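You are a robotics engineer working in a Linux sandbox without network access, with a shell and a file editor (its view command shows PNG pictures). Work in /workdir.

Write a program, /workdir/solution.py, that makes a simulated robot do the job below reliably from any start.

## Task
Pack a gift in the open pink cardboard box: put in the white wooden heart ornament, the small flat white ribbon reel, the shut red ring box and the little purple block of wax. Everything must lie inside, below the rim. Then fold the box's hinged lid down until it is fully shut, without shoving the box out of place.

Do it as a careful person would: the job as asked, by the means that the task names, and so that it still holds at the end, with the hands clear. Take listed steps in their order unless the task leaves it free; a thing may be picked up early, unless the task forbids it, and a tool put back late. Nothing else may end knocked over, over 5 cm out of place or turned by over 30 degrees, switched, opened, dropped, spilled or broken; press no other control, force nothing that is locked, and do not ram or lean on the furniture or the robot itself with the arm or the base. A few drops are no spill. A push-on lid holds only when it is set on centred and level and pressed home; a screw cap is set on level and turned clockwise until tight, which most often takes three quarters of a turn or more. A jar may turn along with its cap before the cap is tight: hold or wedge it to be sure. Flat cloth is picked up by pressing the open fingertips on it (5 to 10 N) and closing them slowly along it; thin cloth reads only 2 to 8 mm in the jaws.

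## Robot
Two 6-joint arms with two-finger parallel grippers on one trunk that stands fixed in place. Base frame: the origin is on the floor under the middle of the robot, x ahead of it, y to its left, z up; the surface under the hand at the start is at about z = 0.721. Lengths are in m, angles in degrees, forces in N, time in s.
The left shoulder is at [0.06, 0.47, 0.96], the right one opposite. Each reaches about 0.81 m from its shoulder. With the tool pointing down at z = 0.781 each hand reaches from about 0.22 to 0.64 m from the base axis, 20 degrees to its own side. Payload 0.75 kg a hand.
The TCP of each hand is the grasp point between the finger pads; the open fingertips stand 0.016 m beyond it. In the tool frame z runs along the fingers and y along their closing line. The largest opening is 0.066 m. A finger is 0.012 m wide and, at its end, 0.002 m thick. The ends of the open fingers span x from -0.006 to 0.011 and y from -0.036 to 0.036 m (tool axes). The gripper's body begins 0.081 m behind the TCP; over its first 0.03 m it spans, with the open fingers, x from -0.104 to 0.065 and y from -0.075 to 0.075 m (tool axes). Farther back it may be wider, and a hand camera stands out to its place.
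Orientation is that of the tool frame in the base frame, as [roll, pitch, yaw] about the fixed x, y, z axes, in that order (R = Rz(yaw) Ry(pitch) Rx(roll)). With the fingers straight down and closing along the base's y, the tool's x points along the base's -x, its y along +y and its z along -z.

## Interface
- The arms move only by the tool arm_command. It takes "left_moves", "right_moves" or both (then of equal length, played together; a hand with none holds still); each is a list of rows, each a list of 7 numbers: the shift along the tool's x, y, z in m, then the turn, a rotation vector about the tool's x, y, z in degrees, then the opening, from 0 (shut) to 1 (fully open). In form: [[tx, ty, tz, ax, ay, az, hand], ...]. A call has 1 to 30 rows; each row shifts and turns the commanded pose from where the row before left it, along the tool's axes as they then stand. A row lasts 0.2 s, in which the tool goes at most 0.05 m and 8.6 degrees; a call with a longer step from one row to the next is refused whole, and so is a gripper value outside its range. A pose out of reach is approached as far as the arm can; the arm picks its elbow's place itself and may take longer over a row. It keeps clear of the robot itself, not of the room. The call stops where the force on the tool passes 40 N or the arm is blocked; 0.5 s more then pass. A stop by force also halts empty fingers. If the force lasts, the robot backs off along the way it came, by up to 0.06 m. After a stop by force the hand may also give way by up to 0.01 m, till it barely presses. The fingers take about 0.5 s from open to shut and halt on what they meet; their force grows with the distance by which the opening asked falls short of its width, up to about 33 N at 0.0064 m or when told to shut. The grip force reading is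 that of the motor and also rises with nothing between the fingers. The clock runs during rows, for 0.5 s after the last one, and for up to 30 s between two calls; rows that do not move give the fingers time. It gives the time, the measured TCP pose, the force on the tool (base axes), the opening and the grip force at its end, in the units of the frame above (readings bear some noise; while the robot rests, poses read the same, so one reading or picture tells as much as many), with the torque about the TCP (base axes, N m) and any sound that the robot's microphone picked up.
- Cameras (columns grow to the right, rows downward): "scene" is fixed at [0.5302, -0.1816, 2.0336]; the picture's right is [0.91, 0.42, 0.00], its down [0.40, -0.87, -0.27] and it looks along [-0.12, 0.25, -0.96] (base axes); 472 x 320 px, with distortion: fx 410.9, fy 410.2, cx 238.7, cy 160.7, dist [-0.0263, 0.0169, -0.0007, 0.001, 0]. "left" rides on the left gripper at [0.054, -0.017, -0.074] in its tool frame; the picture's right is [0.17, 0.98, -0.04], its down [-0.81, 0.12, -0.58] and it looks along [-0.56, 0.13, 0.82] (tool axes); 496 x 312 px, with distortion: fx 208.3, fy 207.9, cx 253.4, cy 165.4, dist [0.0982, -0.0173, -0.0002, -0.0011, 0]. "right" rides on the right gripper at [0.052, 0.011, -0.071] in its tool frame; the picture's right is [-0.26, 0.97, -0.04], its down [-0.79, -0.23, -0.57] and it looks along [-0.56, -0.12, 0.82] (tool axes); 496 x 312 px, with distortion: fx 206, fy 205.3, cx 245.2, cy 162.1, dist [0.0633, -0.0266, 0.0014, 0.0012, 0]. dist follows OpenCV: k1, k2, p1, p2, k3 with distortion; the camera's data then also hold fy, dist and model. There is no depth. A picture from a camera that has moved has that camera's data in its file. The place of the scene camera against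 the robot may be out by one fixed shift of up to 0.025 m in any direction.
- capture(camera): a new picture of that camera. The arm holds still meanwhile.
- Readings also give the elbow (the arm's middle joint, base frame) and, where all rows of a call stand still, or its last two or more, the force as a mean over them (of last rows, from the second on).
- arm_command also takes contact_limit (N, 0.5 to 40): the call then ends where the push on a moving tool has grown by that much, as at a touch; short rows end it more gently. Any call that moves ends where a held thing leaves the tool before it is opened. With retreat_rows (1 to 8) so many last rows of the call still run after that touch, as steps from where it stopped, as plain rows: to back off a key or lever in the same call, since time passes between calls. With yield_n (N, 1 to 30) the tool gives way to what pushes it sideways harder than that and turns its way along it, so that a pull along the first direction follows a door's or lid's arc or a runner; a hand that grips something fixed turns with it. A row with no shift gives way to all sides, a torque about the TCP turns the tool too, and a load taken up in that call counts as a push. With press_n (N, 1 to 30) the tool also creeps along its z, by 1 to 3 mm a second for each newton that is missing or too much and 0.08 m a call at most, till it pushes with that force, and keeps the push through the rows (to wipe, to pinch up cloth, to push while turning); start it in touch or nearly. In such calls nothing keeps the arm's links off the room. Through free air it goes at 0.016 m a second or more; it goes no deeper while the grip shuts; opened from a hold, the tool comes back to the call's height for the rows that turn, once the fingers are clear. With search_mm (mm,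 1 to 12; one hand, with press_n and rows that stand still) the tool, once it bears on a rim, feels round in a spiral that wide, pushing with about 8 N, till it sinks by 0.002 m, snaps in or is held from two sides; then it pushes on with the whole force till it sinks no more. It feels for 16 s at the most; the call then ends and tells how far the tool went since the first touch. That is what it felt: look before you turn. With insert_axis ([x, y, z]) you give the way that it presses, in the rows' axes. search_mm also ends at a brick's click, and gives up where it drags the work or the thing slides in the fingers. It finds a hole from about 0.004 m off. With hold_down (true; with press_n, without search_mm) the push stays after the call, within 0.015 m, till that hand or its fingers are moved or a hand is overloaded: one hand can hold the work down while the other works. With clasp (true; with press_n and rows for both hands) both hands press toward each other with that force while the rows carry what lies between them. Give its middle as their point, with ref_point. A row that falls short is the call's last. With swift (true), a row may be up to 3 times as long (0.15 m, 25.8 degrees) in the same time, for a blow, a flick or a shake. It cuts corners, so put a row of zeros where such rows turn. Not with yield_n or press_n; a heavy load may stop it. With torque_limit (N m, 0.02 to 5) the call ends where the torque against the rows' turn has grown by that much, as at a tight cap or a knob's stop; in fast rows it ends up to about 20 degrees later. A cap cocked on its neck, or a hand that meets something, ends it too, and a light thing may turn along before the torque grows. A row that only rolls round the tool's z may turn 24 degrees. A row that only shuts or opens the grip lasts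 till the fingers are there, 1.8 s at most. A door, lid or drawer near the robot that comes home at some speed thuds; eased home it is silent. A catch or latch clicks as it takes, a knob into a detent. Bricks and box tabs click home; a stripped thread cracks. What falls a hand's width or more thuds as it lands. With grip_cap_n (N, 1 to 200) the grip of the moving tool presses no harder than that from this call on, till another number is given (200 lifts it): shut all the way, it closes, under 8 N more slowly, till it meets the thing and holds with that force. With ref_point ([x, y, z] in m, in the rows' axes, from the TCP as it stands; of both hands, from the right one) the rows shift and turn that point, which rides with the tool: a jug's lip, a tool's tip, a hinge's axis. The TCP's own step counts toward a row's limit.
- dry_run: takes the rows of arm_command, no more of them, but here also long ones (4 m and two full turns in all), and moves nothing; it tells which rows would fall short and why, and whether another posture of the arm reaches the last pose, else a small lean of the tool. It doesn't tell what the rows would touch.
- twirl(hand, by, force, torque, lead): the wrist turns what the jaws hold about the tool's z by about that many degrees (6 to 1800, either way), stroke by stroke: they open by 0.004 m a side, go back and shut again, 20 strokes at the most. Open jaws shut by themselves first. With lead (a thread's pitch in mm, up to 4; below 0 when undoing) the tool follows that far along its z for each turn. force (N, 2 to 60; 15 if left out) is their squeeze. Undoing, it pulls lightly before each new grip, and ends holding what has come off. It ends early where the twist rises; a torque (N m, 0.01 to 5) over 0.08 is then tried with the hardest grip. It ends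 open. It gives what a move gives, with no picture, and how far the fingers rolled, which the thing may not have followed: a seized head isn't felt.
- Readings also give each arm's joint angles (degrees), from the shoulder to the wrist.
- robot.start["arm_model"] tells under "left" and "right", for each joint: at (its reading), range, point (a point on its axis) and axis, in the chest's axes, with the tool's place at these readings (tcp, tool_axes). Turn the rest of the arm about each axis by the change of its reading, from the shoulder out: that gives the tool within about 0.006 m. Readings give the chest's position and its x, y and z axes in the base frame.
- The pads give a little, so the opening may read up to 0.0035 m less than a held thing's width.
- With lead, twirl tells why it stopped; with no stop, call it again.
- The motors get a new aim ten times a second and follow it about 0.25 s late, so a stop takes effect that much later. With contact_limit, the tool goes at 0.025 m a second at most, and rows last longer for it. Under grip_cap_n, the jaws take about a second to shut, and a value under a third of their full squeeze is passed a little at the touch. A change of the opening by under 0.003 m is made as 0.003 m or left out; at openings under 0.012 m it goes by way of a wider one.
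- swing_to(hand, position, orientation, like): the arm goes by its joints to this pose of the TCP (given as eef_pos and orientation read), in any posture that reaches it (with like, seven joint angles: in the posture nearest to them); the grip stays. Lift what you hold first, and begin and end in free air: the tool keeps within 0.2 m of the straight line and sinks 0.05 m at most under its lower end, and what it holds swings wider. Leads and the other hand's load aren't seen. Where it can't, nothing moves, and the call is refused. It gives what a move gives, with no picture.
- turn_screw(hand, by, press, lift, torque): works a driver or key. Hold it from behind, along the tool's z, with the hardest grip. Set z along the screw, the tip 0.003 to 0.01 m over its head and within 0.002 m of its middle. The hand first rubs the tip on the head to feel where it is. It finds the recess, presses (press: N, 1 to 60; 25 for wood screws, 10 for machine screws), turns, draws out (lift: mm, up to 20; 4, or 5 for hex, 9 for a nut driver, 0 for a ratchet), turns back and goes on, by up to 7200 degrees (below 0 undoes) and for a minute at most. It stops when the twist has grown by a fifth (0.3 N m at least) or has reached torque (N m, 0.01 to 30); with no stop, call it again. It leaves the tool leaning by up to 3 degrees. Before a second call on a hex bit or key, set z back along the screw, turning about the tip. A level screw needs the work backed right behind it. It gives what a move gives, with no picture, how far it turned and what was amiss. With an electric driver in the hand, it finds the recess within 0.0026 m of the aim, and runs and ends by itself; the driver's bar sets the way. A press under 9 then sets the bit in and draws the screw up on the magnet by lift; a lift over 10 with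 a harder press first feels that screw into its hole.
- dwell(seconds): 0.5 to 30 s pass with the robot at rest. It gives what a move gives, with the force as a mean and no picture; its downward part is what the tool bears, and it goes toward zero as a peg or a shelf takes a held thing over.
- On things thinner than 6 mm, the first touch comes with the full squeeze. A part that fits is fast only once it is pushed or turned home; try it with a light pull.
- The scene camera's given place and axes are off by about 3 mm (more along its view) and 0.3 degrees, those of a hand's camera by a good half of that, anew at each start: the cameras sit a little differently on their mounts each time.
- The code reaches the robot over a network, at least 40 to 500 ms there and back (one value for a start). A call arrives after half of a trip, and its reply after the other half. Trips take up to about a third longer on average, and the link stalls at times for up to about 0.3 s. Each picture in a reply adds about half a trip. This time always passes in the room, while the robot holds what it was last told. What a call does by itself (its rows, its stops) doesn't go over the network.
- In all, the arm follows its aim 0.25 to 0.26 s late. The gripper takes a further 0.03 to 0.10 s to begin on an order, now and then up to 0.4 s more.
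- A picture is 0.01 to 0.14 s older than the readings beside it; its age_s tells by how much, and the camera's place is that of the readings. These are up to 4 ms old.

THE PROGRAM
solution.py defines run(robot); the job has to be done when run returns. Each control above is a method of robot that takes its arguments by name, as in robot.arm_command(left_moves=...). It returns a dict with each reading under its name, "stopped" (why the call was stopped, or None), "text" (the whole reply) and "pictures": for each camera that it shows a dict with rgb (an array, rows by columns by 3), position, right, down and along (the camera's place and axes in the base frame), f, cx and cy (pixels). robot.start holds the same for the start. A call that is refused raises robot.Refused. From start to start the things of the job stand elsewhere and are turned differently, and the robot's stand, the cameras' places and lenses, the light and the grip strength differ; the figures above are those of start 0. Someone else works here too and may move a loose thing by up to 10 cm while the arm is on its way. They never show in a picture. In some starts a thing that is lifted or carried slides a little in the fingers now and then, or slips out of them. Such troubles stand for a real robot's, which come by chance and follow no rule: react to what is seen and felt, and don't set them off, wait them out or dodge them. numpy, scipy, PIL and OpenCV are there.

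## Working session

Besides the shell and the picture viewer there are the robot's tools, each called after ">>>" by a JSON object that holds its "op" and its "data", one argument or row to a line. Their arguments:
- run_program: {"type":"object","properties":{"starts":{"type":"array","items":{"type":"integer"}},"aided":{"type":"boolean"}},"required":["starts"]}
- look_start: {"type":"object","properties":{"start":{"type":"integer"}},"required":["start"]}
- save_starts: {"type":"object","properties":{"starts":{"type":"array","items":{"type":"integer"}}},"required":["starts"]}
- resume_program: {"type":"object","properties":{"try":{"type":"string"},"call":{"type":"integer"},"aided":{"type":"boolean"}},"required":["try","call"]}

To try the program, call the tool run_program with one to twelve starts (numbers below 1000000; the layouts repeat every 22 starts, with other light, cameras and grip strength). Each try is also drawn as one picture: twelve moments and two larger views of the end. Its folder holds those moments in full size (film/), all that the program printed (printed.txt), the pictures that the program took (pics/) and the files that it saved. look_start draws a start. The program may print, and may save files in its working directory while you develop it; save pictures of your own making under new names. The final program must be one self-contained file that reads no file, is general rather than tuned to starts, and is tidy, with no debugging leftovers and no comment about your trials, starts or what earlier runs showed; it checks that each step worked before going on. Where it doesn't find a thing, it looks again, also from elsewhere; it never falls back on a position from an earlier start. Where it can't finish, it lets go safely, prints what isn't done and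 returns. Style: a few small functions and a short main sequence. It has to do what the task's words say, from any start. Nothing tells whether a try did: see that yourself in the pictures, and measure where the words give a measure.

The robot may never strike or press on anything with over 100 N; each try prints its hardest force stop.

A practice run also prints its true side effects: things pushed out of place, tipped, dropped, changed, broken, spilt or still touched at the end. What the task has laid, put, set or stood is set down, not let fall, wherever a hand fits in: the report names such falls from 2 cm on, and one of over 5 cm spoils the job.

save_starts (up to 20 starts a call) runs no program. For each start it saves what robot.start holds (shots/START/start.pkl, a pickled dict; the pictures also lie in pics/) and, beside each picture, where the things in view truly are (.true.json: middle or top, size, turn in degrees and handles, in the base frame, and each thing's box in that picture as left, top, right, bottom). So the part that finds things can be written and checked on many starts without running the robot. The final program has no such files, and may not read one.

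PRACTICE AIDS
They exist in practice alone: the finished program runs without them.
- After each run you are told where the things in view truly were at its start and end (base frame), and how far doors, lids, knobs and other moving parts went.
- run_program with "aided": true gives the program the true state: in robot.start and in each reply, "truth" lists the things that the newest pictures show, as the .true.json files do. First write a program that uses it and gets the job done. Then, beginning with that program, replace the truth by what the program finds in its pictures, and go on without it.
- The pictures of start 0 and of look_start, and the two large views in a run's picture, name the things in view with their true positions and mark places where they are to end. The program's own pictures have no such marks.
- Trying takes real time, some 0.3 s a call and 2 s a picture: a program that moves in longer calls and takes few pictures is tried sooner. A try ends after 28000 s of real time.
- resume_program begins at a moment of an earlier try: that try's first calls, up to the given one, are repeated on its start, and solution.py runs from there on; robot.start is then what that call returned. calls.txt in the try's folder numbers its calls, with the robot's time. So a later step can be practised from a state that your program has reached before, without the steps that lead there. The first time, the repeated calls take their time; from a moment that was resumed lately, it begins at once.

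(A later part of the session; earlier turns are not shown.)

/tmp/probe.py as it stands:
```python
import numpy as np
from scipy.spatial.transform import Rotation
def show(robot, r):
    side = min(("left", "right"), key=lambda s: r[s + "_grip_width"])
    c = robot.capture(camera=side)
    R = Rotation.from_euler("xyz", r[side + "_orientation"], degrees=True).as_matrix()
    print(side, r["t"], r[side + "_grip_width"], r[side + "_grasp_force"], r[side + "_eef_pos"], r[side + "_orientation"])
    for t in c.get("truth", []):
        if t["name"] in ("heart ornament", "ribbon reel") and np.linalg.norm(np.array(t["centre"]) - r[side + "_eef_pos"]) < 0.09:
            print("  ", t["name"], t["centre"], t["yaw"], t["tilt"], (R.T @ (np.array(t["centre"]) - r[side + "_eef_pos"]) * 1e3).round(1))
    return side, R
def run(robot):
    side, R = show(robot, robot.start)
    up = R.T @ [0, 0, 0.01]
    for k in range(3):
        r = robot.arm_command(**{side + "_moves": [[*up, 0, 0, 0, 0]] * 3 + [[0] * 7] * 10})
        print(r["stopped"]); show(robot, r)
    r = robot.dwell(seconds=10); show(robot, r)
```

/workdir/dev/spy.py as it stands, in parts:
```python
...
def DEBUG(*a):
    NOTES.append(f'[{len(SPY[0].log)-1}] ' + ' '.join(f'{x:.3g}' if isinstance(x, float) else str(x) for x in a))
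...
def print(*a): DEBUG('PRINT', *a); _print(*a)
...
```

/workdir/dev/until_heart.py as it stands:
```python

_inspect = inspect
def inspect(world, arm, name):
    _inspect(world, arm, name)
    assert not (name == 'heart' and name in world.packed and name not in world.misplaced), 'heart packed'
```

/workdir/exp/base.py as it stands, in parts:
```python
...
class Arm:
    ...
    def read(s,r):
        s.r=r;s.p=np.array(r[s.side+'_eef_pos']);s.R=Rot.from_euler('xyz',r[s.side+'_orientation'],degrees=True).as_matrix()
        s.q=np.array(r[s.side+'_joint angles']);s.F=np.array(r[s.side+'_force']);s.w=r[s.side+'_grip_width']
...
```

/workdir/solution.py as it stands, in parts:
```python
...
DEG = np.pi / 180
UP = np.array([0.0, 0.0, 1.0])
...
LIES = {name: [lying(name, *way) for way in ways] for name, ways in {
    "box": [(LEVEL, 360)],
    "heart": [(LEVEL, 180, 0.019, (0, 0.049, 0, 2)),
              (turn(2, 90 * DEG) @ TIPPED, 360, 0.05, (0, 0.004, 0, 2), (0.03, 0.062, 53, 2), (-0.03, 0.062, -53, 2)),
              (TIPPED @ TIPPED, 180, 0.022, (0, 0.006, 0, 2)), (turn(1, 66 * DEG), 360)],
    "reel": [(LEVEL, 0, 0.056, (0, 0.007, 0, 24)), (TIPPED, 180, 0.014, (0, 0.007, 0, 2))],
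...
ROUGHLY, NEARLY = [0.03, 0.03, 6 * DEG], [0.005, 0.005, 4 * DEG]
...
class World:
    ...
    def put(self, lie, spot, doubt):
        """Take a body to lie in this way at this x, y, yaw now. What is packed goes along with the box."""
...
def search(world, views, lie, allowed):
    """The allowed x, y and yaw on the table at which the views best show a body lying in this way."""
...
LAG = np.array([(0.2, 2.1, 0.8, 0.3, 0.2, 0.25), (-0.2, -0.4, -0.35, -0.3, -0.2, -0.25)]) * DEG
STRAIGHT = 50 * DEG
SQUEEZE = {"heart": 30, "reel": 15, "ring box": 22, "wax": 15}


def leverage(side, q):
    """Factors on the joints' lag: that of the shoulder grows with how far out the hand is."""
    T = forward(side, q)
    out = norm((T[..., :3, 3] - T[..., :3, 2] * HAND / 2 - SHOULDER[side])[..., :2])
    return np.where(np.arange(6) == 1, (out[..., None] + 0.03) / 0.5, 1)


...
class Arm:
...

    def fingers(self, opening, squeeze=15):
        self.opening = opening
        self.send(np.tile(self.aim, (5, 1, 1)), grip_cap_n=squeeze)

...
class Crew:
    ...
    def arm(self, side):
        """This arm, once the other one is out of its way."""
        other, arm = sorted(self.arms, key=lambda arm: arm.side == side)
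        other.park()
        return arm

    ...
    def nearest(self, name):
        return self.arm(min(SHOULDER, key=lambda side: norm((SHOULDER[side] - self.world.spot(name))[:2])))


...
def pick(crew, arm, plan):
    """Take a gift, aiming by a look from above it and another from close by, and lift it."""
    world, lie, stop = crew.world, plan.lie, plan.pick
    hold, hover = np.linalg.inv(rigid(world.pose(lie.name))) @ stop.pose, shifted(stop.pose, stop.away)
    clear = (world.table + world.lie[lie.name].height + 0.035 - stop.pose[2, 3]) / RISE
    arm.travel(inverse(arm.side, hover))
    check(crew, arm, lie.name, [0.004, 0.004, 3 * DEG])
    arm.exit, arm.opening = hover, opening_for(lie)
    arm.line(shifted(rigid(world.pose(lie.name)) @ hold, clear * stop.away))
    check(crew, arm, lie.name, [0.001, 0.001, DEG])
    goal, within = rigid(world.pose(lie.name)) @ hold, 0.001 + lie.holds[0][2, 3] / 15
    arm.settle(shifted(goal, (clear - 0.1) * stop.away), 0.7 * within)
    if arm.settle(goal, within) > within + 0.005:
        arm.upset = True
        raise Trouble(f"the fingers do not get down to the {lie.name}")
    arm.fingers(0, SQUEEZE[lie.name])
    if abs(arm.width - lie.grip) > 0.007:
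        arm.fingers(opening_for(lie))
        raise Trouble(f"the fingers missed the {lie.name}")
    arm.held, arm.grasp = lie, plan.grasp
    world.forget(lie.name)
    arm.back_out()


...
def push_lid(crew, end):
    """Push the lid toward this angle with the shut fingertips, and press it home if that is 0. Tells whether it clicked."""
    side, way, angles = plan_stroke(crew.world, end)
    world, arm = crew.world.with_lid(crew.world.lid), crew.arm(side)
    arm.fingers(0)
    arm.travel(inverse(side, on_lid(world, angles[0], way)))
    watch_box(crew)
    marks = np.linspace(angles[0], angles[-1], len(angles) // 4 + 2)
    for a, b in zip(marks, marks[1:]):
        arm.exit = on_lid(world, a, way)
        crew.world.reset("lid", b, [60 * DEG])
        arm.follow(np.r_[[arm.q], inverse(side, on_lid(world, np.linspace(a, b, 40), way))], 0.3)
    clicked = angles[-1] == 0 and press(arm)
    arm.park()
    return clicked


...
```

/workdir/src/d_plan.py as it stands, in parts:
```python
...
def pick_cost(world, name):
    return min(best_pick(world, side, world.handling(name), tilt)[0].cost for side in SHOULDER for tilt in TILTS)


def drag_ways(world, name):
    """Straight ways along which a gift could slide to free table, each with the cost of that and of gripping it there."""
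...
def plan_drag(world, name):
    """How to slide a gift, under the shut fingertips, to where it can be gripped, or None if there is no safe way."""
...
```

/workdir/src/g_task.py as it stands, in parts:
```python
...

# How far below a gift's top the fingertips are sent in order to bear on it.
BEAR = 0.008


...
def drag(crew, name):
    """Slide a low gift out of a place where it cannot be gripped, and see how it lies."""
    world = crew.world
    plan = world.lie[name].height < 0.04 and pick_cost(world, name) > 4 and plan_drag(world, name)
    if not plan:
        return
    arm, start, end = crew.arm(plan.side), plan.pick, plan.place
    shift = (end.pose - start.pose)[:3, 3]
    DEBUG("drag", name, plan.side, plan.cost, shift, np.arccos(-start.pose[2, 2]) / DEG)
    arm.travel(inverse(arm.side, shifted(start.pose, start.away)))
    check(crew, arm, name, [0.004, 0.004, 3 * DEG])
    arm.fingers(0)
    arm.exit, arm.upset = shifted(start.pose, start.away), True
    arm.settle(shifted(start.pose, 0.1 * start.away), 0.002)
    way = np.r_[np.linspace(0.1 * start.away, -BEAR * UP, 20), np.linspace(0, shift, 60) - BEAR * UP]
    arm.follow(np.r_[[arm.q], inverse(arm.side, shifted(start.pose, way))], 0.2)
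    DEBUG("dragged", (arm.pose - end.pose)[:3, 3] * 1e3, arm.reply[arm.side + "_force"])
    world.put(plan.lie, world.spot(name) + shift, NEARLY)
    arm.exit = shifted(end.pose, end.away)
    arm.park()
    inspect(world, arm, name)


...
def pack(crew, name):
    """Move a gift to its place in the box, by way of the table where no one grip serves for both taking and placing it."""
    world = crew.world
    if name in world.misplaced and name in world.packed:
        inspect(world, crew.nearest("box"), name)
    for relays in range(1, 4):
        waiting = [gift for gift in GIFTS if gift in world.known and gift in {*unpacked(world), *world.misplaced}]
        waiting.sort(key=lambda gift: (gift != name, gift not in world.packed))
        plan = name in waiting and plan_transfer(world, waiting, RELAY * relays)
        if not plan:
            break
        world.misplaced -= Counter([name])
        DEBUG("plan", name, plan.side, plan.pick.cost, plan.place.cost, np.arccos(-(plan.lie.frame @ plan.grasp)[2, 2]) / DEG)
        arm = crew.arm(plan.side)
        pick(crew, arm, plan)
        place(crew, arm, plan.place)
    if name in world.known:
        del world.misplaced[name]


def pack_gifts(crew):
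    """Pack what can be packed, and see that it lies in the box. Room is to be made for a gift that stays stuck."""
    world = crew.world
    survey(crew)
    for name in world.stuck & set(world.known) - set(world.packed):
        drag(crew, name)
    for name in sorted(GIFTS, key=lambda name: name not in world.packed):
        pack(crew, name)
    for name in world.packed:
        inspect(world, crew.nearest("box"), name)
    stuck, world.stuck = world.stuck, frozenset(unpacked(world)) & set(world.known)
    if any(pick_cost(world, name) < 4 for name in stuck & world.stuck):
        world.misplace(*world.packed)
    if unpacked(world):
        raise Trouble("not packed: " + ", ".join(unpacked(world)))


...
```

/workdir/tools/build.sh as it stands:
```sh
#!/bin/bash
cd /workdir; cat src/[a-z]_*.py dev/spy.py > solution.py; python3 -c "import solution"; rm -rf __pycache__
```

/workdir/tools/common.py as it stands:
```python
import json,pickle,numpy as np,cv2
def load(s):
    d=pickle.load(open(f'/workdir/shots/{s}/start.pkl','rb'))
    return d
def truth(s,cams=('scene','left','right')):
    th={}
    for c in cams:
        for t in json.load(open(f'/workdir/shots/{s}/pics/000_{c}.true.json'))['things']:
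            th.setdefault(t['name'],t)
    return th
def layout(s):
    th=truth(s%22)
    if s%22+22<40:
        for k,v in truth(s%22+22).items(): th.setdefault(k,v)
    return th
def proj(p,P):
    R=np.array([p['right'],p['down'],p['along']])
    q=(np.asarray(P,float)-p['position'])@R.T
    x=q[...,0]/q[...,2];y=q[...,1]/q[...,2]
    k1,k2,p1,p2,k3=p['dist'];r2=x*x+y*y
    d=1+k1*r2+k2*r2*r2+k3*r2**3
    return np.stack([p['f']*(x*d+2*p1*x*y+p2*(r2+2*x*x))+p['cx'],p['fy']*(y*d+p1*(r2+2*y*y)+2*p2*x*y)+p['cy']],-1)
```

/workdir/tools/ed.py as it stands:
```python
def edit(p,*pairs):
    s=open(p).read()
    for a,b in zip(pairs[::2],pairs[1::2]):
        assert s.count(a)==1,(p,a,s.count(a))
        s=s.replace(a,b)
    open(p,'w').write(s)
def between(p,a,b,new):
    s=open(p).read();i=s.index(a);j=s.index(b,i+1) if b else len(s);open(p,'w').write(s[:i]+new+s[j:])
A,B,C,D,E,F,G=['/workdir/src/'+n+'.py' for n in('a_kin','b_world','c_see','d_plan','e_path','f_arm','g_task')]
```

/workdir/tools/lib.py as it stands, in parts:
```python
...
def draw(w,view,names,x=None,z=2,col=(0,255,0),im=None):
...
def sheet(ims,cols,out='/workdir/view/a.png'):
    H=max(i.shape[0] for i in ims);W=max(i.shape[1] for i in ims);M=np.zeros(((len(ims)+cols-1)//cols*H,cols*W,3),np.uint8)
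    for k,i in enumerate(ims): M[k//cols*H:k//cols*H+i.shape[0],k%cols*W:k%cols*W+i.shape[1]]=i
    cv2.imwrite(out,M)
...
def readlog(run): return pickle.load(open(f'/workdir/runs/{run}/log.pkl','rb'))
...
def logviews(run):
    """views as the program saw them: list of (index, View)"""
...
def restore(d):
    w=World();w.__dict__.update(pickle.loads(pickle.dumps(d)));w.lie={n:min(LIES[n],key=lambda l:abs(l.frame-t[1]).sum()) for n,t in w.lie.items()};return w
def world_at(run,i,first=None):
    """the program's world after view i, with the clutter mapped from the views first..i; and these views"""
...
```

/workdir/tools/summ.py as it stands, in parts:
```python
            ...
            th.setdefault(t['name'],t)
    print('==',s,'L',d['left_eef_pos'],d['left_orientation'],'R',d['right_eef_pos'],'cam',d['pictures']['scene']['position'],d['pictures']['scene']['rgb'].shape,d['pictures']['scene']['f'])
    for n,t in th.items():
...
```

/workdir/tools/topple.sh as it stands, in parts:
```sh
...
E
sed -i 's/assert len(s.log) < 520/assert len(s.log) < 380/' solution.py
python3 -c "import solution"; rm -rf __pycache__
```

```bash
cd /workdir && cp /tmp/final_v2.py solution.py; export OMP_NUM_THREADS=1; python3 - <<'E'
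exec(open('/workdir/tools/lib.py').read())
f = sorted(glob.glob('runs/043_start332/pics/*_right.png'))
seen={s[0]:s for s in pickle.load(open('runs/042_start332/seen.pkl','rb'))}
k=max(k for k in seen if k<78);v=[v for v in logviews('042_start332') if v.i==k][0]
sheet([draw(restore(seen[k][2]),v,['heart'],z=1),cv2.imread(f[0]),cv2.imread(f[-1])],3)
E
```

```text
(no output)
```

View /workdir/view/a.png

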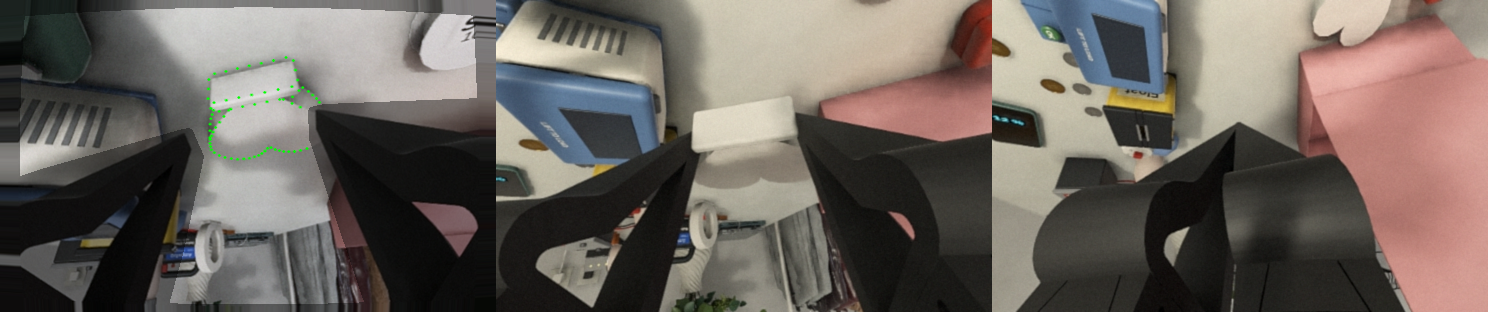

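```bash
cd /workdir && export OMP_NUM_THREADS=1; python3 - <<'E'
import re,glob
rows=[]
for f in sorted(glob.glob('runs/0[1-4]*/notes.txt')):
    if int(f[5:8])<17: continue
    cur=None
    for l in open(f):
        m=re.search(r'plan (heart|reel|ring box|wax) \w+ ([\d.e-]+) ',l)
        if m: cur=[f.split('/')[1],m[1],float(m[2]),'?'];rows.append(cur)
        elif cur and 'at grip' in l: cur[3]='%.0fmm'%sum(float(x)**2 for x in l.split('[')[2].strip(']\n').split())**.5
        elif cur and 'PRINT' in l: cur[3]+=' '+l.split('Trouble:')[-1].strip()[4:32];cur=None
        elif cur and 'at place' in l: cur=None
print(len(rows),[sum(r[2]>t for r in rows) for t in (.5,.75,1,1.5,2)])
for r in sorted(rows,key=lambda r:-r[2]):
    if r[2]>0.9: print(*r)
E
sed 's/^    side, R = show(robot, robot.start)/    side, R = show(robot, robot.arm_command(right_moves=[[0] * 7] * 5, grip_cap_n=15))/; s/\[0, 0, 0.01\]/[0, 0, 0.015]/' /tmp/probe.py > solution.py
```

```text
363 [42, 5, 4, 2, 1]
042_start332 heart 2.63 6mm heart slipped out of the fin
020_start3 heart 1.99 ? fingers do not get down to t
017_start15 heart 1.38 1mm fingers missed the heart
023_start82 reel 1.03 2mm
020_start3 heart 0.909 6mm
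```

>>> {"op": "resume_program", "data": {
  "try": "042_start332",
  "call": 77,
  "aided": true
}}

```text
start 332: the program ran to its end; ended at 266 s after 10 calls; force stops 0; side effects: wood heart is still touched; picture: runs/044_start332/film.png
truly, at the start (base frame, m): heart ornament middle [0.637, -0.179, 0.767], turned -173.0 degrees; shoe box middle [0.578, 0.15, 0.773], turned 160.0 degrees; ribbon reel middle [0.529, -0.142, 0.732], turned 165.0 degrees; ring box middle [0.461, -0.027, 0.735], turned -93.0 degrees; wax melt middle [0.407, 0.019, 0.732], turned 145.0 degrees; shoe box lid middle [0.516, -0.025, 0.967], turned to 105.0 degrees (shut 0.0, open 105.0)
truly, at the end (base frame, m): heart ornament middle [0.642, -0.147, 0.819], turned 158.0 degrees; shoe box middle [0.578, 0.15, 0.773], turned 160.0 degrees; ribbon reel middle [0.529, -0.142, 0.732], turned 165.0 degrees; ring box middle [0.461, -0.027, 0.735], turned -93.0 degrees; wax melt middle [0.407, 0.019, 0.732], turned 145.0 degrees; shoe box lid middle [0.516, -0.025, 0.967], turned to 105.0 degrees (shut 0.0, open 105.0); label printer lid middle [0.765, -0.193, 0.795], turned to -0.0 degrees (shut 0.0, open 105.0); label roll middle [0.765, -0.193, 0.752], turned 40.0 degrees; label printer middle [0.782, -0.214, 0.756], turned 40.0 degrees; leather punch press middle [0.728, -0.351, 0.786], turned 42.0 degrees; punch lever middle [0.735, -0.359, 0.923], turned to -0.0 degrees (shut 0.0, open 35.0); label printer print button middle [0.847, -0.229, 0.747], slid to -0.0 (shut 0.0, open 0.003); ring box lid middle [0.461, -0.027, 0.757], turned to -0.0 degrees (shut 0.0, open 105.0); counting money box lid middle [0.859, -0.101, 0.81], turned to -0.0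 degrees (shut 0.0, open 105.0); counting money box middle [0.859, -0.101, 0.765], turned 40.0 degrees; coin middle [0.888, -0.196, 0.727], turned -137.0 degrees
truly, parts that move: shoe box lid turns from 0 (shut) to 105 (open) degrees: 105 at the start, 105 to 105 on the way, 105 at the end; ring box lid turns from 0 (shut) to 105 (open) degrees: -0 at the start, -0 to -0 on the way, -0 at the end; punch lever turns from 0 (shut) to 35 (open) degrees: -0 at the start, -0 to -0 on the way, -0 at the end; punch ram slides from 0 (shut) to 16 (open) mm: -0 at the start, -0 to -0 on the way, -0 at the end; label printer lid turns from 0 (shut) to 105 (open) degrees: -0 at the start, -0 to -0 on the way, -0 at the end; counting money box lid turns from 0 (shut) to 105 (open) degrees: -0 at the start, -0 to -0 on the way, -0 at the end; label printer print button slides from 0 (shut) to 3 (open) mm: -0 at the start, -0 to -0 on the way, -0 at the end
right 244.4 0.0492 16.0 [0.6333, -0.1649, 0.7495] [-176.8, 29.0, -110.2]
   heart ornament [0.652, -0.137, 0.735] 159.0 91 [-21.5  -6.3  28.9]
None
right 248.0 0.0492 15.8 [0.6212, -0.1708, 0.7533] [179.2, 26.2, -113.3]
   heart ornament [0.638, -0.142, 0.738] 159.0 92 [-22.9  -4.4  28.3]
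None
right 251.5 0.0492 16.5 [0.6231, -0.1775, 0.7889] [177.9, 25.3, -115.0]
   heart ornament [0.64, -0.149, 0.774] 158.0 93 [-23.4  -4.3  27.4]
None
right 255.1 0.0492 16.1 [0.6265, -0.1763, 0.8347] [178.0, 25.3, -115.0]
   heart ornament [0.642, -0.147, 0.819] 158.0 93 [-23.2  -2.7  28.3]
right 266.0 0.0492 15.8 [0.6265, -0.1763, 0.8347] [178.0, 25.3, -115.0]
   heart ornament [0.642, -0.147, 0.819] 158.0 93 [-23.2  -2.7  28.3]
```

```bash
cd /workdir && export OMP_NUM_THREADS=1; python3 - <<'E'
exec(open('tools/ed.py').read())
edit(F, '''STRAIGHT = 50 * DEG
SQUEEZE = {"heart": 30, "reel": 15, "ring box": 22, "wax": 15}
''', '''STRAIGHT, SQUEEZE = 50 * DEG, 15
''', "def fingers(self, opening, squeeze=15):", "def fingers(self, opening):", "grip_cap_n=squeeze", "grip_cap_n=SQUEEZE")
edit(G, "arm.fingers(0, SQUEEZE[lie.name])", "arm.fingers(0)",
'''# How far below a gift's top the fingertips are sent in order to bear on it.
BEAR = 0.008
''', '''# The cost of a grip that is too cramped, and how far below a gift's top the fingertips are sent, at middle reach, to bear on it.
CRAMPED, BEAR = 1.2, 0.012
''',
'''    """Slide a low gift out of a place where it cannot be gripped, and see how it lies."""
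    world = crew.world
    plan = world.lie[name].height < 0.04 and pick_cost(world, name) > 4 and plan_drag(world, name)
    if not plan:
''', '''    """Slide a low gift out of a place where it is hard to grip, and see how it lies."""
    world, cost = crew.world, pick_cost(crew.world, name)
    plan = world.lie[name].height < 0.04 and cost > CRAMPED and plan_drag(world, name)
    if not plan or plan.cost > cost:
''',
'''    way = np.r_[np.linspace(0.1 * start.away, -BEAR * UP, 20), np.linspace(0, shift, 60) - BEAR * UP]
''', '''    below = -BEAR * leverage(arm.side, arm.q)[1] ** 2 * UP
    way = np.r_[np.linspace(0.1 * start.away, below, 30), np.linspace(below, below + shift, 60)]
''',
'''    for name in world.stuck & set(world.known) - set(world.packed):
        drag(crew, name)
''', '',
'''    if name in world.misplaced and name in world.packed:
        inspect(world, crew.nearest("box"), name)
''', '''    if name in world.packed and name in world.misplaced:
        inspect(world, crew.nearest("box"), name)
    if name in world.known and name not in world.packed:
        drag(crew, name)
''',
"any(pick_cost(world, name) < 4 for name", "any(pick_cost(world, name) < 3 * CRAMPED for name")
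E
bash tools/build.sh; cat dev/until_heart.py >> solution.py; sed -i 's/assert len(s.log) < 520/assert len(s.log) < 150/' solution.py; for s in 332 336; do sed -n 44,49p runs/042_start$s/calls.txt | tr '\n' ' '; echo; done
```

```text
44 131.3 s arm_command 45 133.4 s arm_command 46 136.6 s arm_command 47 141.6 s arm_command 48 141.7 s capture 49 147.1 s arm_command 
44 123.9 s arm_command 45 127.0 s arm_command 46 131.7 s arm_command 47 131.7 s capture 48 137.0 s arm_command 49 137.1 s capture 
```

>>> {"op": "resume_program", "data": {
  "try": "042_start336",
  "call": 46,
  "aided": true
}}

```text
start 336: the program ran to its end; ended at 463 s after 152 calls; force stops 5, the hardest at 40 N; side effects: heart ornament was let fall 3 cm into its place; picture: runs/045_start336/film.png
truly, at the start (base frame, m): heart ornament middle [0.696, -0.197, 0.768], turned -151.0 degrees; shoe box middle [0.606, 0.147, 0.774], turned 164.0 degrees; ribbon reel middle [0.41, 0.03, 0.734], turned 61.0 degrees; ring box middle [0.434, -0.058, 0.737], turned 177.0 degrees; wax melt middle [0.592, -0.168, 0.734], turned 46.0 degrees; shoe box lid middle [0.56, -0.013, 0.973], turned to 97.7 degrees (shut 0.0, open 105.0)
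truly, at the end (base frame, m): heart ornament middle [0.698, -0.164, 0.737], turned -170.0 degrees; shoe box middle [0.605, 0.147, 0.774], turned 164.0 degrees; ribbon reel middle [0.638, 0.128, 0.738], turned 45.0 degrees; ring box middle [0.619, 0.056, 0.741], turned 131.0 degrees; wax melt middle [0.582, 0.193, 0.738], turned -93.0 degrees; shoe box lid middle [0.56, -0.013, 0.973], turned to 97.8 degrees (shut 0.0, open 105.0); ring box lid middle [0.619, 0.056, 0.762], turned to -0.0 degrees (shut 0.0, open 105.0); left armrest middle [0.426, 0.441, 0.631], turned to -0.0 degrees (shut 0.0, open 90.0); counting money box lid middle [0.898, -0.101, 0.811], turned to -0.0 degrees (shut 0.0, open 105.0)
truly, parts that move: shoe box lid turns from 0 (shut) to 105 (open) degrees: 97.7 at the start, 97.7 to 97.8 on the way, 97.8 at the end; left armrest turns from 0 (shut) to 90 (open) degrees: -0 at the start, -0 to -0 on the way, -0 at the end; ring box lid turns from 0 (shut) to 105 (open) degrees: -0 at the start, -0 to -0 on the way, -0 at the end; punch lever turns from 0 (shut) to 35 (open) degrees: -0 at the start, -0 to -0 on the way, -0 at the end; punch ram slides from 0 (shut) to 16 (open) mm: -0 at the start, -0 to -0 on the way, -0 at the end; label printer lid turns from 0 (shut) to 105 (open) degrees: -0 at the start, -0 to -0 on the way, -0 at the end; counting money box lid turns from 0 (shut) to 105 (open) degrees: -0 at the start, -0 to -0 on the way, -0 at the end; label printer print button slides from 0 (shut) to 3 (open) mm: -0 at the start, -0 to -0 on the way, -0 at the end
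        ^^^^^^^^^^^^^^^^
AssertionError
```

>>> {"op": "resume_program", "data": {
  "try": "042_start332",
  "call": 47,
  "aided": true
}}

```text
start 332: the program ran to its end; ended at 568 s after 152 calls; force stops 0; side effects: ring box is still touched; ring box lid is still touched; wood heart was dropped, not set down; heart ornament was let fall 11 cm into its place; picture: runs/046_start332/film.png
truly, at the start (base frame, m): heart ornament middle [0.637, -0.179, 0.767], turned -173.0 degrees; shoe box middle [0.578, 0.15, 0.773], turned 160.0 degrees; ribbon reel middle [0.529, -0.142, 0.732], turned 165.0 degrees; ring box middle [0.461, -0.027, 0.735], turned -93.0 degrees; wax melt middle [0.407, 0.019, 0.732], turned 145.0 degrees; shoe box lid middle [0.516, -0.025, 0.967], turned to 105.0 degrees (shut 0.0, open 105.0)
truly, at the end (base frame, m): heart ornament middle [0.652, -0.192, 0.735], turned -99.0 degrees; shoe box middle [0.578, 0.15, 0.773], turned 160.0 degrees; ribbon reel middle [0.608, 0.13, 0.736], turned 147.0 degrees; wax melt middle [0.407, 0.019, 0.732], turned 145.0 degrees; shoe box lid middle [0.516, -0.025, 0.967], turned to 105.0 degrees (shut 0.0, open 105.0); ring box lid middle [0.586, 0.054, 0.897], turned to 0.0 degrees (shut 0.0, open 105.0); counting money box lid middle [0.859, -0.101, 0.81], turned to -0.0 degrees (shut 0.0, open 105.0); label printer lid middle [0.766, -0.194, 0.795], turned to -0.0 degrees (shut 0.0, open 105.0); counting money box middle [0.859, -0.101, 0.765], turned 40.0 degrees; label printer middle [0.782, -0.214, 0.756], turned 40.0 degrees; bobble remover power middle [0.949, -0.051, 0.802], slid to -0.0 (shut 0.0, open 0.014); bobble remover middle [0.947, -0.024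, 0.76], turned 20.0 degrees; label printer print button middle [0.848, -0.23, 0.747], slid to -0.0 (shut 0.0, open 0.003); coin middle [0.888, -0.196, 0.727], turned -137.0 degrees; leather punch press middle [0.731, -0.348, 0.786], turned 40.0 degrees
truly, parts that move: shoe box lid turns from 0 (shut) to 105 (open) degrees: 105 at the start, 105 to 105 on the way, 105 at the end; ring box lid turns from 0 (shut) to 105 (open) degrees: -0 at the start, -0 to -0 on the way, 0 at the end; punch lever turns from 0 (shut) to 35 (open) degrees: -0 at the start, -0 to -0 on the way, -0 at the end; punch ram slides from 0 (shut) to 16 (open) mm: -0 at the start, -0 to -0 on the way, -0 at the end; label printer lid turns from 0 (shut) to 105 (open) degrees: -0 at the start, -0 to -0 on the way, -0 at the end; counting money box lid turns from 0 (shut) to 105 (open) degrees: -0 at the start, -0 to -0 on the way, -0 at the end; label printer print button slides from 0 (shut) to 3 (open) mm: -0 at the start, -0 to -0 on the way, -0 at the end; left armrest turns from 0 (shut) to 90 (open) degrees: -0 at the start, -0 to -0 on the way, -0 at the end
Trouble: the heart slipped out of the fingers
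        ^^^^^^^^^^^^^^^^
AssertionError
```

```bash
cd /workdir && cp /tmp/final_v2.py solution.py; for r in 045_start336 046_start332; do echo == $r; grep -E "locate heart|TRUE.*hear|PRINT|ROBOT|plan |drag|grip heart|at grip" runs/$r/notes.txt | cut -c1-100 | head -20; done
```

```text
== 045_start336
[1] TRUE hear 698 -164 737 -170 91; box 606 147 774 164 0; ribb 410 30 734 61 0; wax  592 -168 734 4
[32] locate heart [ 0.7  -0.16  1.77] [0.2, 16.9, 0.3, 0.3, 4.1]
[32] plan reel left 0.21 0.056 30
[44] at grip [ 0.12 -0.38  1.21]
[61] plan ring box left 0.349 0.197 40
[72] at grip [-0.66 -0.59 -0.86]
[91] plan wax right 0.0996 0.229 20
[102] at grip [ 0.83  0.92 -0.31]
[118] plan wax left 0.104 0.488 0
[129] at grip [ 1.03 -2.83  1.02]
[137] ROBOT stopped in row 9 (left hand): the force on the tool passed its limit at 40 N (the readin
[138] ROBOT stopped in row 9 (left hand): the force on the tool passed its limit at 40 N (the readin
[139] ROBOT stopped in row 10 (left hand): the force on the tool passed its limit at 40 N (the readi
[148] ROBOT stopped in row 3 (left hand): the force on the tool passed its limit at 40 N (the readin
[149] ROBOT stopped in row 7 (left hand): the force on the tool passed its limit at 40 N (the readin
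[149] PRINT         ^^^^^^^^^^^^^^^^
== 046_start332
[1] TRUE hear 651 -137 735 159 91; box 578 150 773 160 0; ribb 529 -142 732 165 0; ring 461 -27 735 
[33] locate heart [ 0.65 -0.14  1.19] [1.7, 21.9, 1.3, 0.8, 9.8]
[33] drag heart right 1.45 [-0.03  0.04  0.  ] 30
[39] TRUE hear 640 -103 735 159 91
[39] dragged [14.16 -4.39  4.82] [8.6, 1.2, 4.0]
[40] TRUE hear 628 -101 735 158 91
[45] plan heart right 0.435 0.276 30
[53] at grip [ 1.17 -0.01 -0.45]
[54] TRUE hear 631 -100 736 160 91
[54] grip heart 0.0494 12.4
[55] TRUE hear 666 -149 778 163 112
[56] TRUE hear 662 -156 770 -89 77
[57] ROBOT stopped in row 1 (right hand): the held thing left the tool; the commanded pose is now th
[57] TRUE hear 652 -192 735 -99 91
[57] PRINT Trouble: the heart slipped out of the fingers
[79] locate heart [ 0.65 -0.19  2.97] [0.2, 18.8, 0.4, 0.4, 5.9]
[79] plan reel right 0.163 0.313 20
[88] at grip [-0.52  0.35  0.15]
[103] plan reel left 0.163 0.0638 20
[114] at grip [-0.83 -0.5   0.96]
```

```bash
cd /workdir && export OMP_NUM_THREADS=1; md5sum solution.py; python3 - <<'E'
exec(open('/workdir/tools/lib.py').read())
log=readlog('046_start332')
for i in range(53,58):
    n,kw,r=log[i]
    if n!='capture': print(i,r['t'],r['right_eef_pos'],r['right_orientation'],r['right_grip_width'],r['right_grasp_force'],r['right_force'])
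seen={s[0]:s for s in pickle.load(open('runs/046_start332/seen.pkl','rb'))}
ks=sorted(k for k in seen if k<53)[-2:];vs={v.i:v for v in logviews('046_start332') if v.i in ks+[56]}
sc=log[56][2]['pictures']['scene']['rgb'][:,:,::-1]
sheet([draw(restore(seen[k][2]),vs[k],['heart'],z=1) for k in ks]+[sc],3)
log=readlog('045_start336')
for i in (136,137,138,139,140,148,149):
    n,kw,r=log[i]
    if n!='capture': print(i,r['left_eef_pos'],r['left_joint angles'],r['left_force'])
w,vs=world_at('045_start336',32,(15,32));w.put(LIES['heart'][1],np.array([0.698,-0.163,1.77]),NEARLY)
print(w.known,pick_cost(w,'heart'),sorted((round(float(c),2),*(way[-1,:2]*100).round().astype(int).tolist()) for way,c in drag_ways(w,'heart'))[:5])
E
awk -F'[][]' '($2>=46 && $2<=57)' runs/046_start332/notes.txt | cut -c1-100
```

```text
a070eb4981d67797c767a866e4533863  solution.py
53 306.4 [0.6099, -0.1326, 0.7454] [-178.1, 29.0, -112.4] 0.0655 0.1 [-21.6, -11.0, 7.4]
54 308.9 [0.6116, -0.1307, 0.7463] [-177.7, 29.2, -112.1] 0.0494 12.4 [-22.1, -10.1, 5.7]
55 312.2 [0.6091, -0.1377, 0.8725] [-178.0, 28.6, -113.3] 0.046 0.0 [-1.3, 0.0, -8.4]
57 314.3 [0.61, -0.1388, 0.878] [-177.4, 28.6, -113.0] 0.0097 0.1 [-11.6, -5.9, -0.9]
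137 [0.5762, 0.1941, 0.8718] [28.5, 57.3, 0.0, 32.8, -1.1, 89.7, -156.5] [-22.7, 13.2, -5.3]
138 [0.5795, 0.192, 0.8917] [28.5, 55.2, 0.0, 33.1, -1.0, 89.2, -156.8] [-27.5, 15.0, -4.8]
139 [0.578, 0.1919, 0.8838] [28.5, 54.8, 0.0, 35.3, -0.8, 87.4, -156.8] [-24.4, 12.8, -6.2]
140 [0.5785, 0.1918, 0.884] [28.5, 55.0, 0.0, 34.9, -0.8, 87.7, -156.8] [-32.5, 17.6, -3.7]
148 [0.5766, 0.1933, 0.8974] [28.8, 54.1, 0.0, 34.2, -1.8, 89.4, -154.0] [-32.0, 16.0, -4.7]
149 [0.572, 0.1958, 0.8899] [28.9, 53.4, 0.0, 36.9, -2.2, 88.4, -151.4] [-31.7, 16.6, -5.4]
['box', 'lid', 'ring box', 'wax', 'heart'] inf [(inf, -8, 8), (inf, -6, -8), (inf, -6, 6), (inf, -6, 8), (inf, -4, -6)]
[48] see r box:0.63 lid:0.70 ring:0.42 hear:0.76 lid 106.9
[51] see r box:0.64 lid:0.77 reel:0.72 hear:0.56 lid 107.3
[53] at grip [ 1.17 -0.01 -0.45]
[54] TRUE hear 631 -100 736 160 91
[54] grip heart 0.0494 12.4
[55] TRUE hear 666 -149 778 163 112
[56] TRUE hear 662 -156 770 -89 77
[56] route 0.155 0.155 0.0569
[57] ROBOT stopped in row 1 (right hand): the held thing left the tool; the commanded pose is now th
[57] TRUE hear 652 -192 735 -99 91
[57] PRINT Trouble: the heart slipped out of the fingers
[57] route 0.144 0.144 2.34e-10
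```

View /workdir/view/a.png

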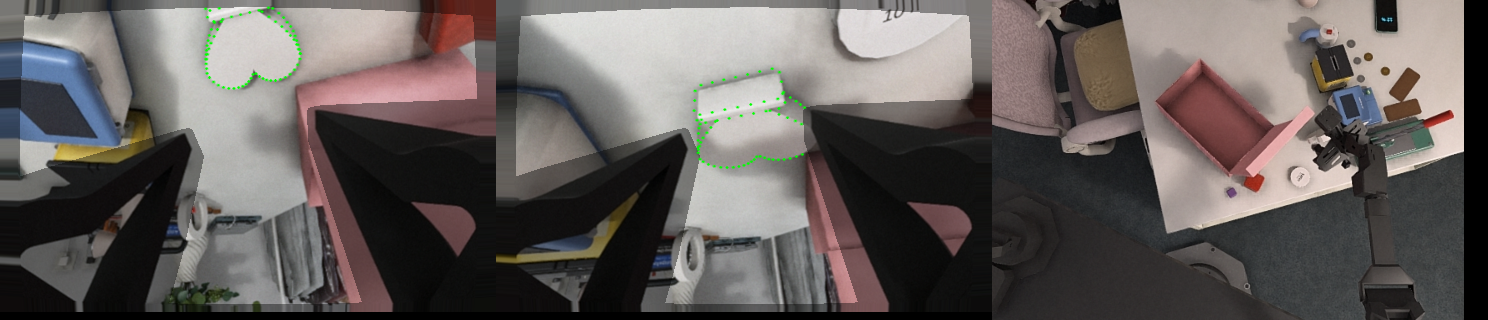

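```bash
cd /workdir && export OMP_NUM_THREADS=1; python3 - <<'E'
exec(open('tools/ed.py').read())
edit(F, '''STRAIGHT, SQUEEZE = 50 * DEG, 15
''', '''STRAIGHT = 50 * DEG
SQUEEZE = {"heart": 22, "reel": 15, "ring box": 22, "wax": 15}
''', "def fingers(self, opening):", "def fingers(self, opening, squeeze=15):", "grip_cap_n=SQUEEZE", "grip_cap_n=squeeze")
edit(G, '''    arm.fingers(0)
    DEBUG("grip"''', '''    arm.fingers(0, SQUEEZE[lie.name])
    DEBUG("grip"''')
E
bash tools/build.sh; cat dev/until_heart.py >> solution.py; sed -i 's/assert len(s.log) < 520/assert len(s.log) < 200/' solution.py; sed -n 195,200p runs/042_start336/calls.txt | tr '\n' ' '
```

```text
195 457.9 s capture 196 461.4 s arm_command 197 461.4 s capture 198 466.5 s arm_command 199 466.6 s capture 200 471.2 s arm_command 
```

>>> {"op": "resume_program", "data": {
  "try": "042_start336",
  "call": 197,
  "aided": true
}}

```text
start 336: the program ran to its end; ended at 1069 s after 202 calls; force stops 0; side effects: heart ornament was let fall 3 cm into its place; picture: runs/047_start336/film.png
truly, at the start (base frame, m): heart ornament middle [0.696, -0.197, 0.768], turned -151.0 degrees; shoe box middle [0.606, 0.147, 0.774], turned 164.0 degrees; ribbon reel middle [0.41, 0.03, 0.734], turned 61.0 degrees; ring box middle [0.434, -0.058, 0.737], turned 177.0 degrees; wax melt middle [0.592, -0.168, 0.734], turned 46.0 degrees; shoe box lid middle [0.56, -0.013, 0.973], turned to 97.7 degrees (shut 0.0, open 105.0)
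truly, at the end (base frame, m): heart ornament middle [0.698, -0.165, 0.737], turned -170.0 degrees; shoe box middle [0.606, 0.147, 0.774], turned 164.0 degrees; ribbon reel middle [0.628, 0.128, 0.738], turned 79.0 degrees; ring box middle [0.617, 0.054, 0.741], turned 134.0 degrees; wax melt middle [0.583, 0.202, 0.738], turned -1.0 degrees; shoe box lid middle [0.56, -0.013, 0.973], turned to 97.7 degrees (shut 0.0, open 105.0)
truly, parts that move: shoe box lid turns from 0 (shut) to 105 (open) degrees: 97.7 at the start, 97.7 to 97.7 on the way, 97.7 at the end; ring box lid turns from 0 (shut) to 105 (open) degrees: -0 at the start, -0 to -0 on the way, -0 at the end; left armrest turns from 0 (shut) to 90 (open) degrees: -0 at the start, -0 to -0 on the way, -0 at the end; punch lever turns from 0 (shut) to 35 (open) degrees: -0 at the start, -0 to -0 on the way, -0 at the end; label printer lid turns from 0 (shut) to 105 (open) degrees: -0 at the start, -0 to -0 on the way, -0 at the end; counting money box lid turns from 0 (shut) to 105 (open) degrees: -0 at the start, -0 to -0 on the way, -0 at the end; label printer print button slides from 0 (shut) to 3 (open) mm: -0 at the start, -0 to -0 on the way, -0 at the end; cordless clothes steamer power slides from 0 (shut) to 14 (open) mm: 0 at the start, 0 to 0 on the way, 0 at the end
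Trouble: the heart is not where it was set down
Trouble: not packed: heart
Trouble: the heart is not where it was set down
Trouble: not packed: heart
        ^^^^^^^^^^^^^^^^
AssertionError
```

```bash
cd /workdir && cp /tmp/final_v2.py solution.py; for r in 047_start336; do echo == $r; grep -E "locate heart|TRUE.*hear|PRINT|ROBOT|plan |drag|grip heart|at grip" runs/$r/notes.txt | cut -c1-100 | head -30; done
```

```text
== 047_start336
[1] TRUE hear 698 -164 737 -170 91; box 606 147 774 164 0; ribb 628 128 738 79 0; ring 617 54 741 13
[33] locate heart [ 0.69 -0.17  1.74] [0.3, 17.1, 0.5, 0.3, 4.3]
[33] drag heart right 1.21 [-0.13  0.07  0.  ] 48
[43] dragged [  4.09  -1.33 -16.41] [14.4, 9.3, -9.5]
[53] locate heart [ 0.49 -0.07  0.88] [-0.2, -1.1, -1.0, 0.5, -1.2]
[53] PRINT Trouble: the heart is not where it was set down
[72] locate heart [ 0.7  -0.17  1.75] [0.8, 18.5, 0.5, 0.6, 5.3]
[72] drag heart right 1.27 [-0.14  0.05  0.  ] 48
[81] dragged [  4.93  -1.56 -15.31] [11.9, 9.8, -10.6]
[91] locate heart [ 0.48 -0.14  0.77] [-0.1, -0.2, 0.0, 1.3, 0.0]
[106] PRINT Trouble: not packed: heart
[126] locate heart [ 0.7  -0.17  1.76] [0.6, 11.4, 0.2, 0.7, 0.2]
[126] drag heart right 1.26 [-0.14  0.05  0.  ] 48
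[135] dragged [  2.89  -1.65 -17.16] [12.3, 10.3, -9.5]
[145] locate heart [ 0.62 -0.16  0.24] [0.5, 0.0, 0.8, 1.0, 0.0]
[145] PRINT Trouble: the heart is not where it was set down
[165] locate heart [ 0.7  -0.17  1.74] [0.1, 18.7, -0.4, 0.3, 5.5]
[165] drag heart right 1.24 [-0.12  0.03  0.  ] 48
[172] dragged [  3.33  -0.23 -17.08] [14.6, 9.1, -9.2]
[182] locate heart [ 0.65 -0.17  1.73] [0.5, 2.7, 0.2, 0.5, 0.3]
[197] PRINT Trouble: not packed: heart
[199] PRINT         ^^^^^^^^^^^^^^^^
```

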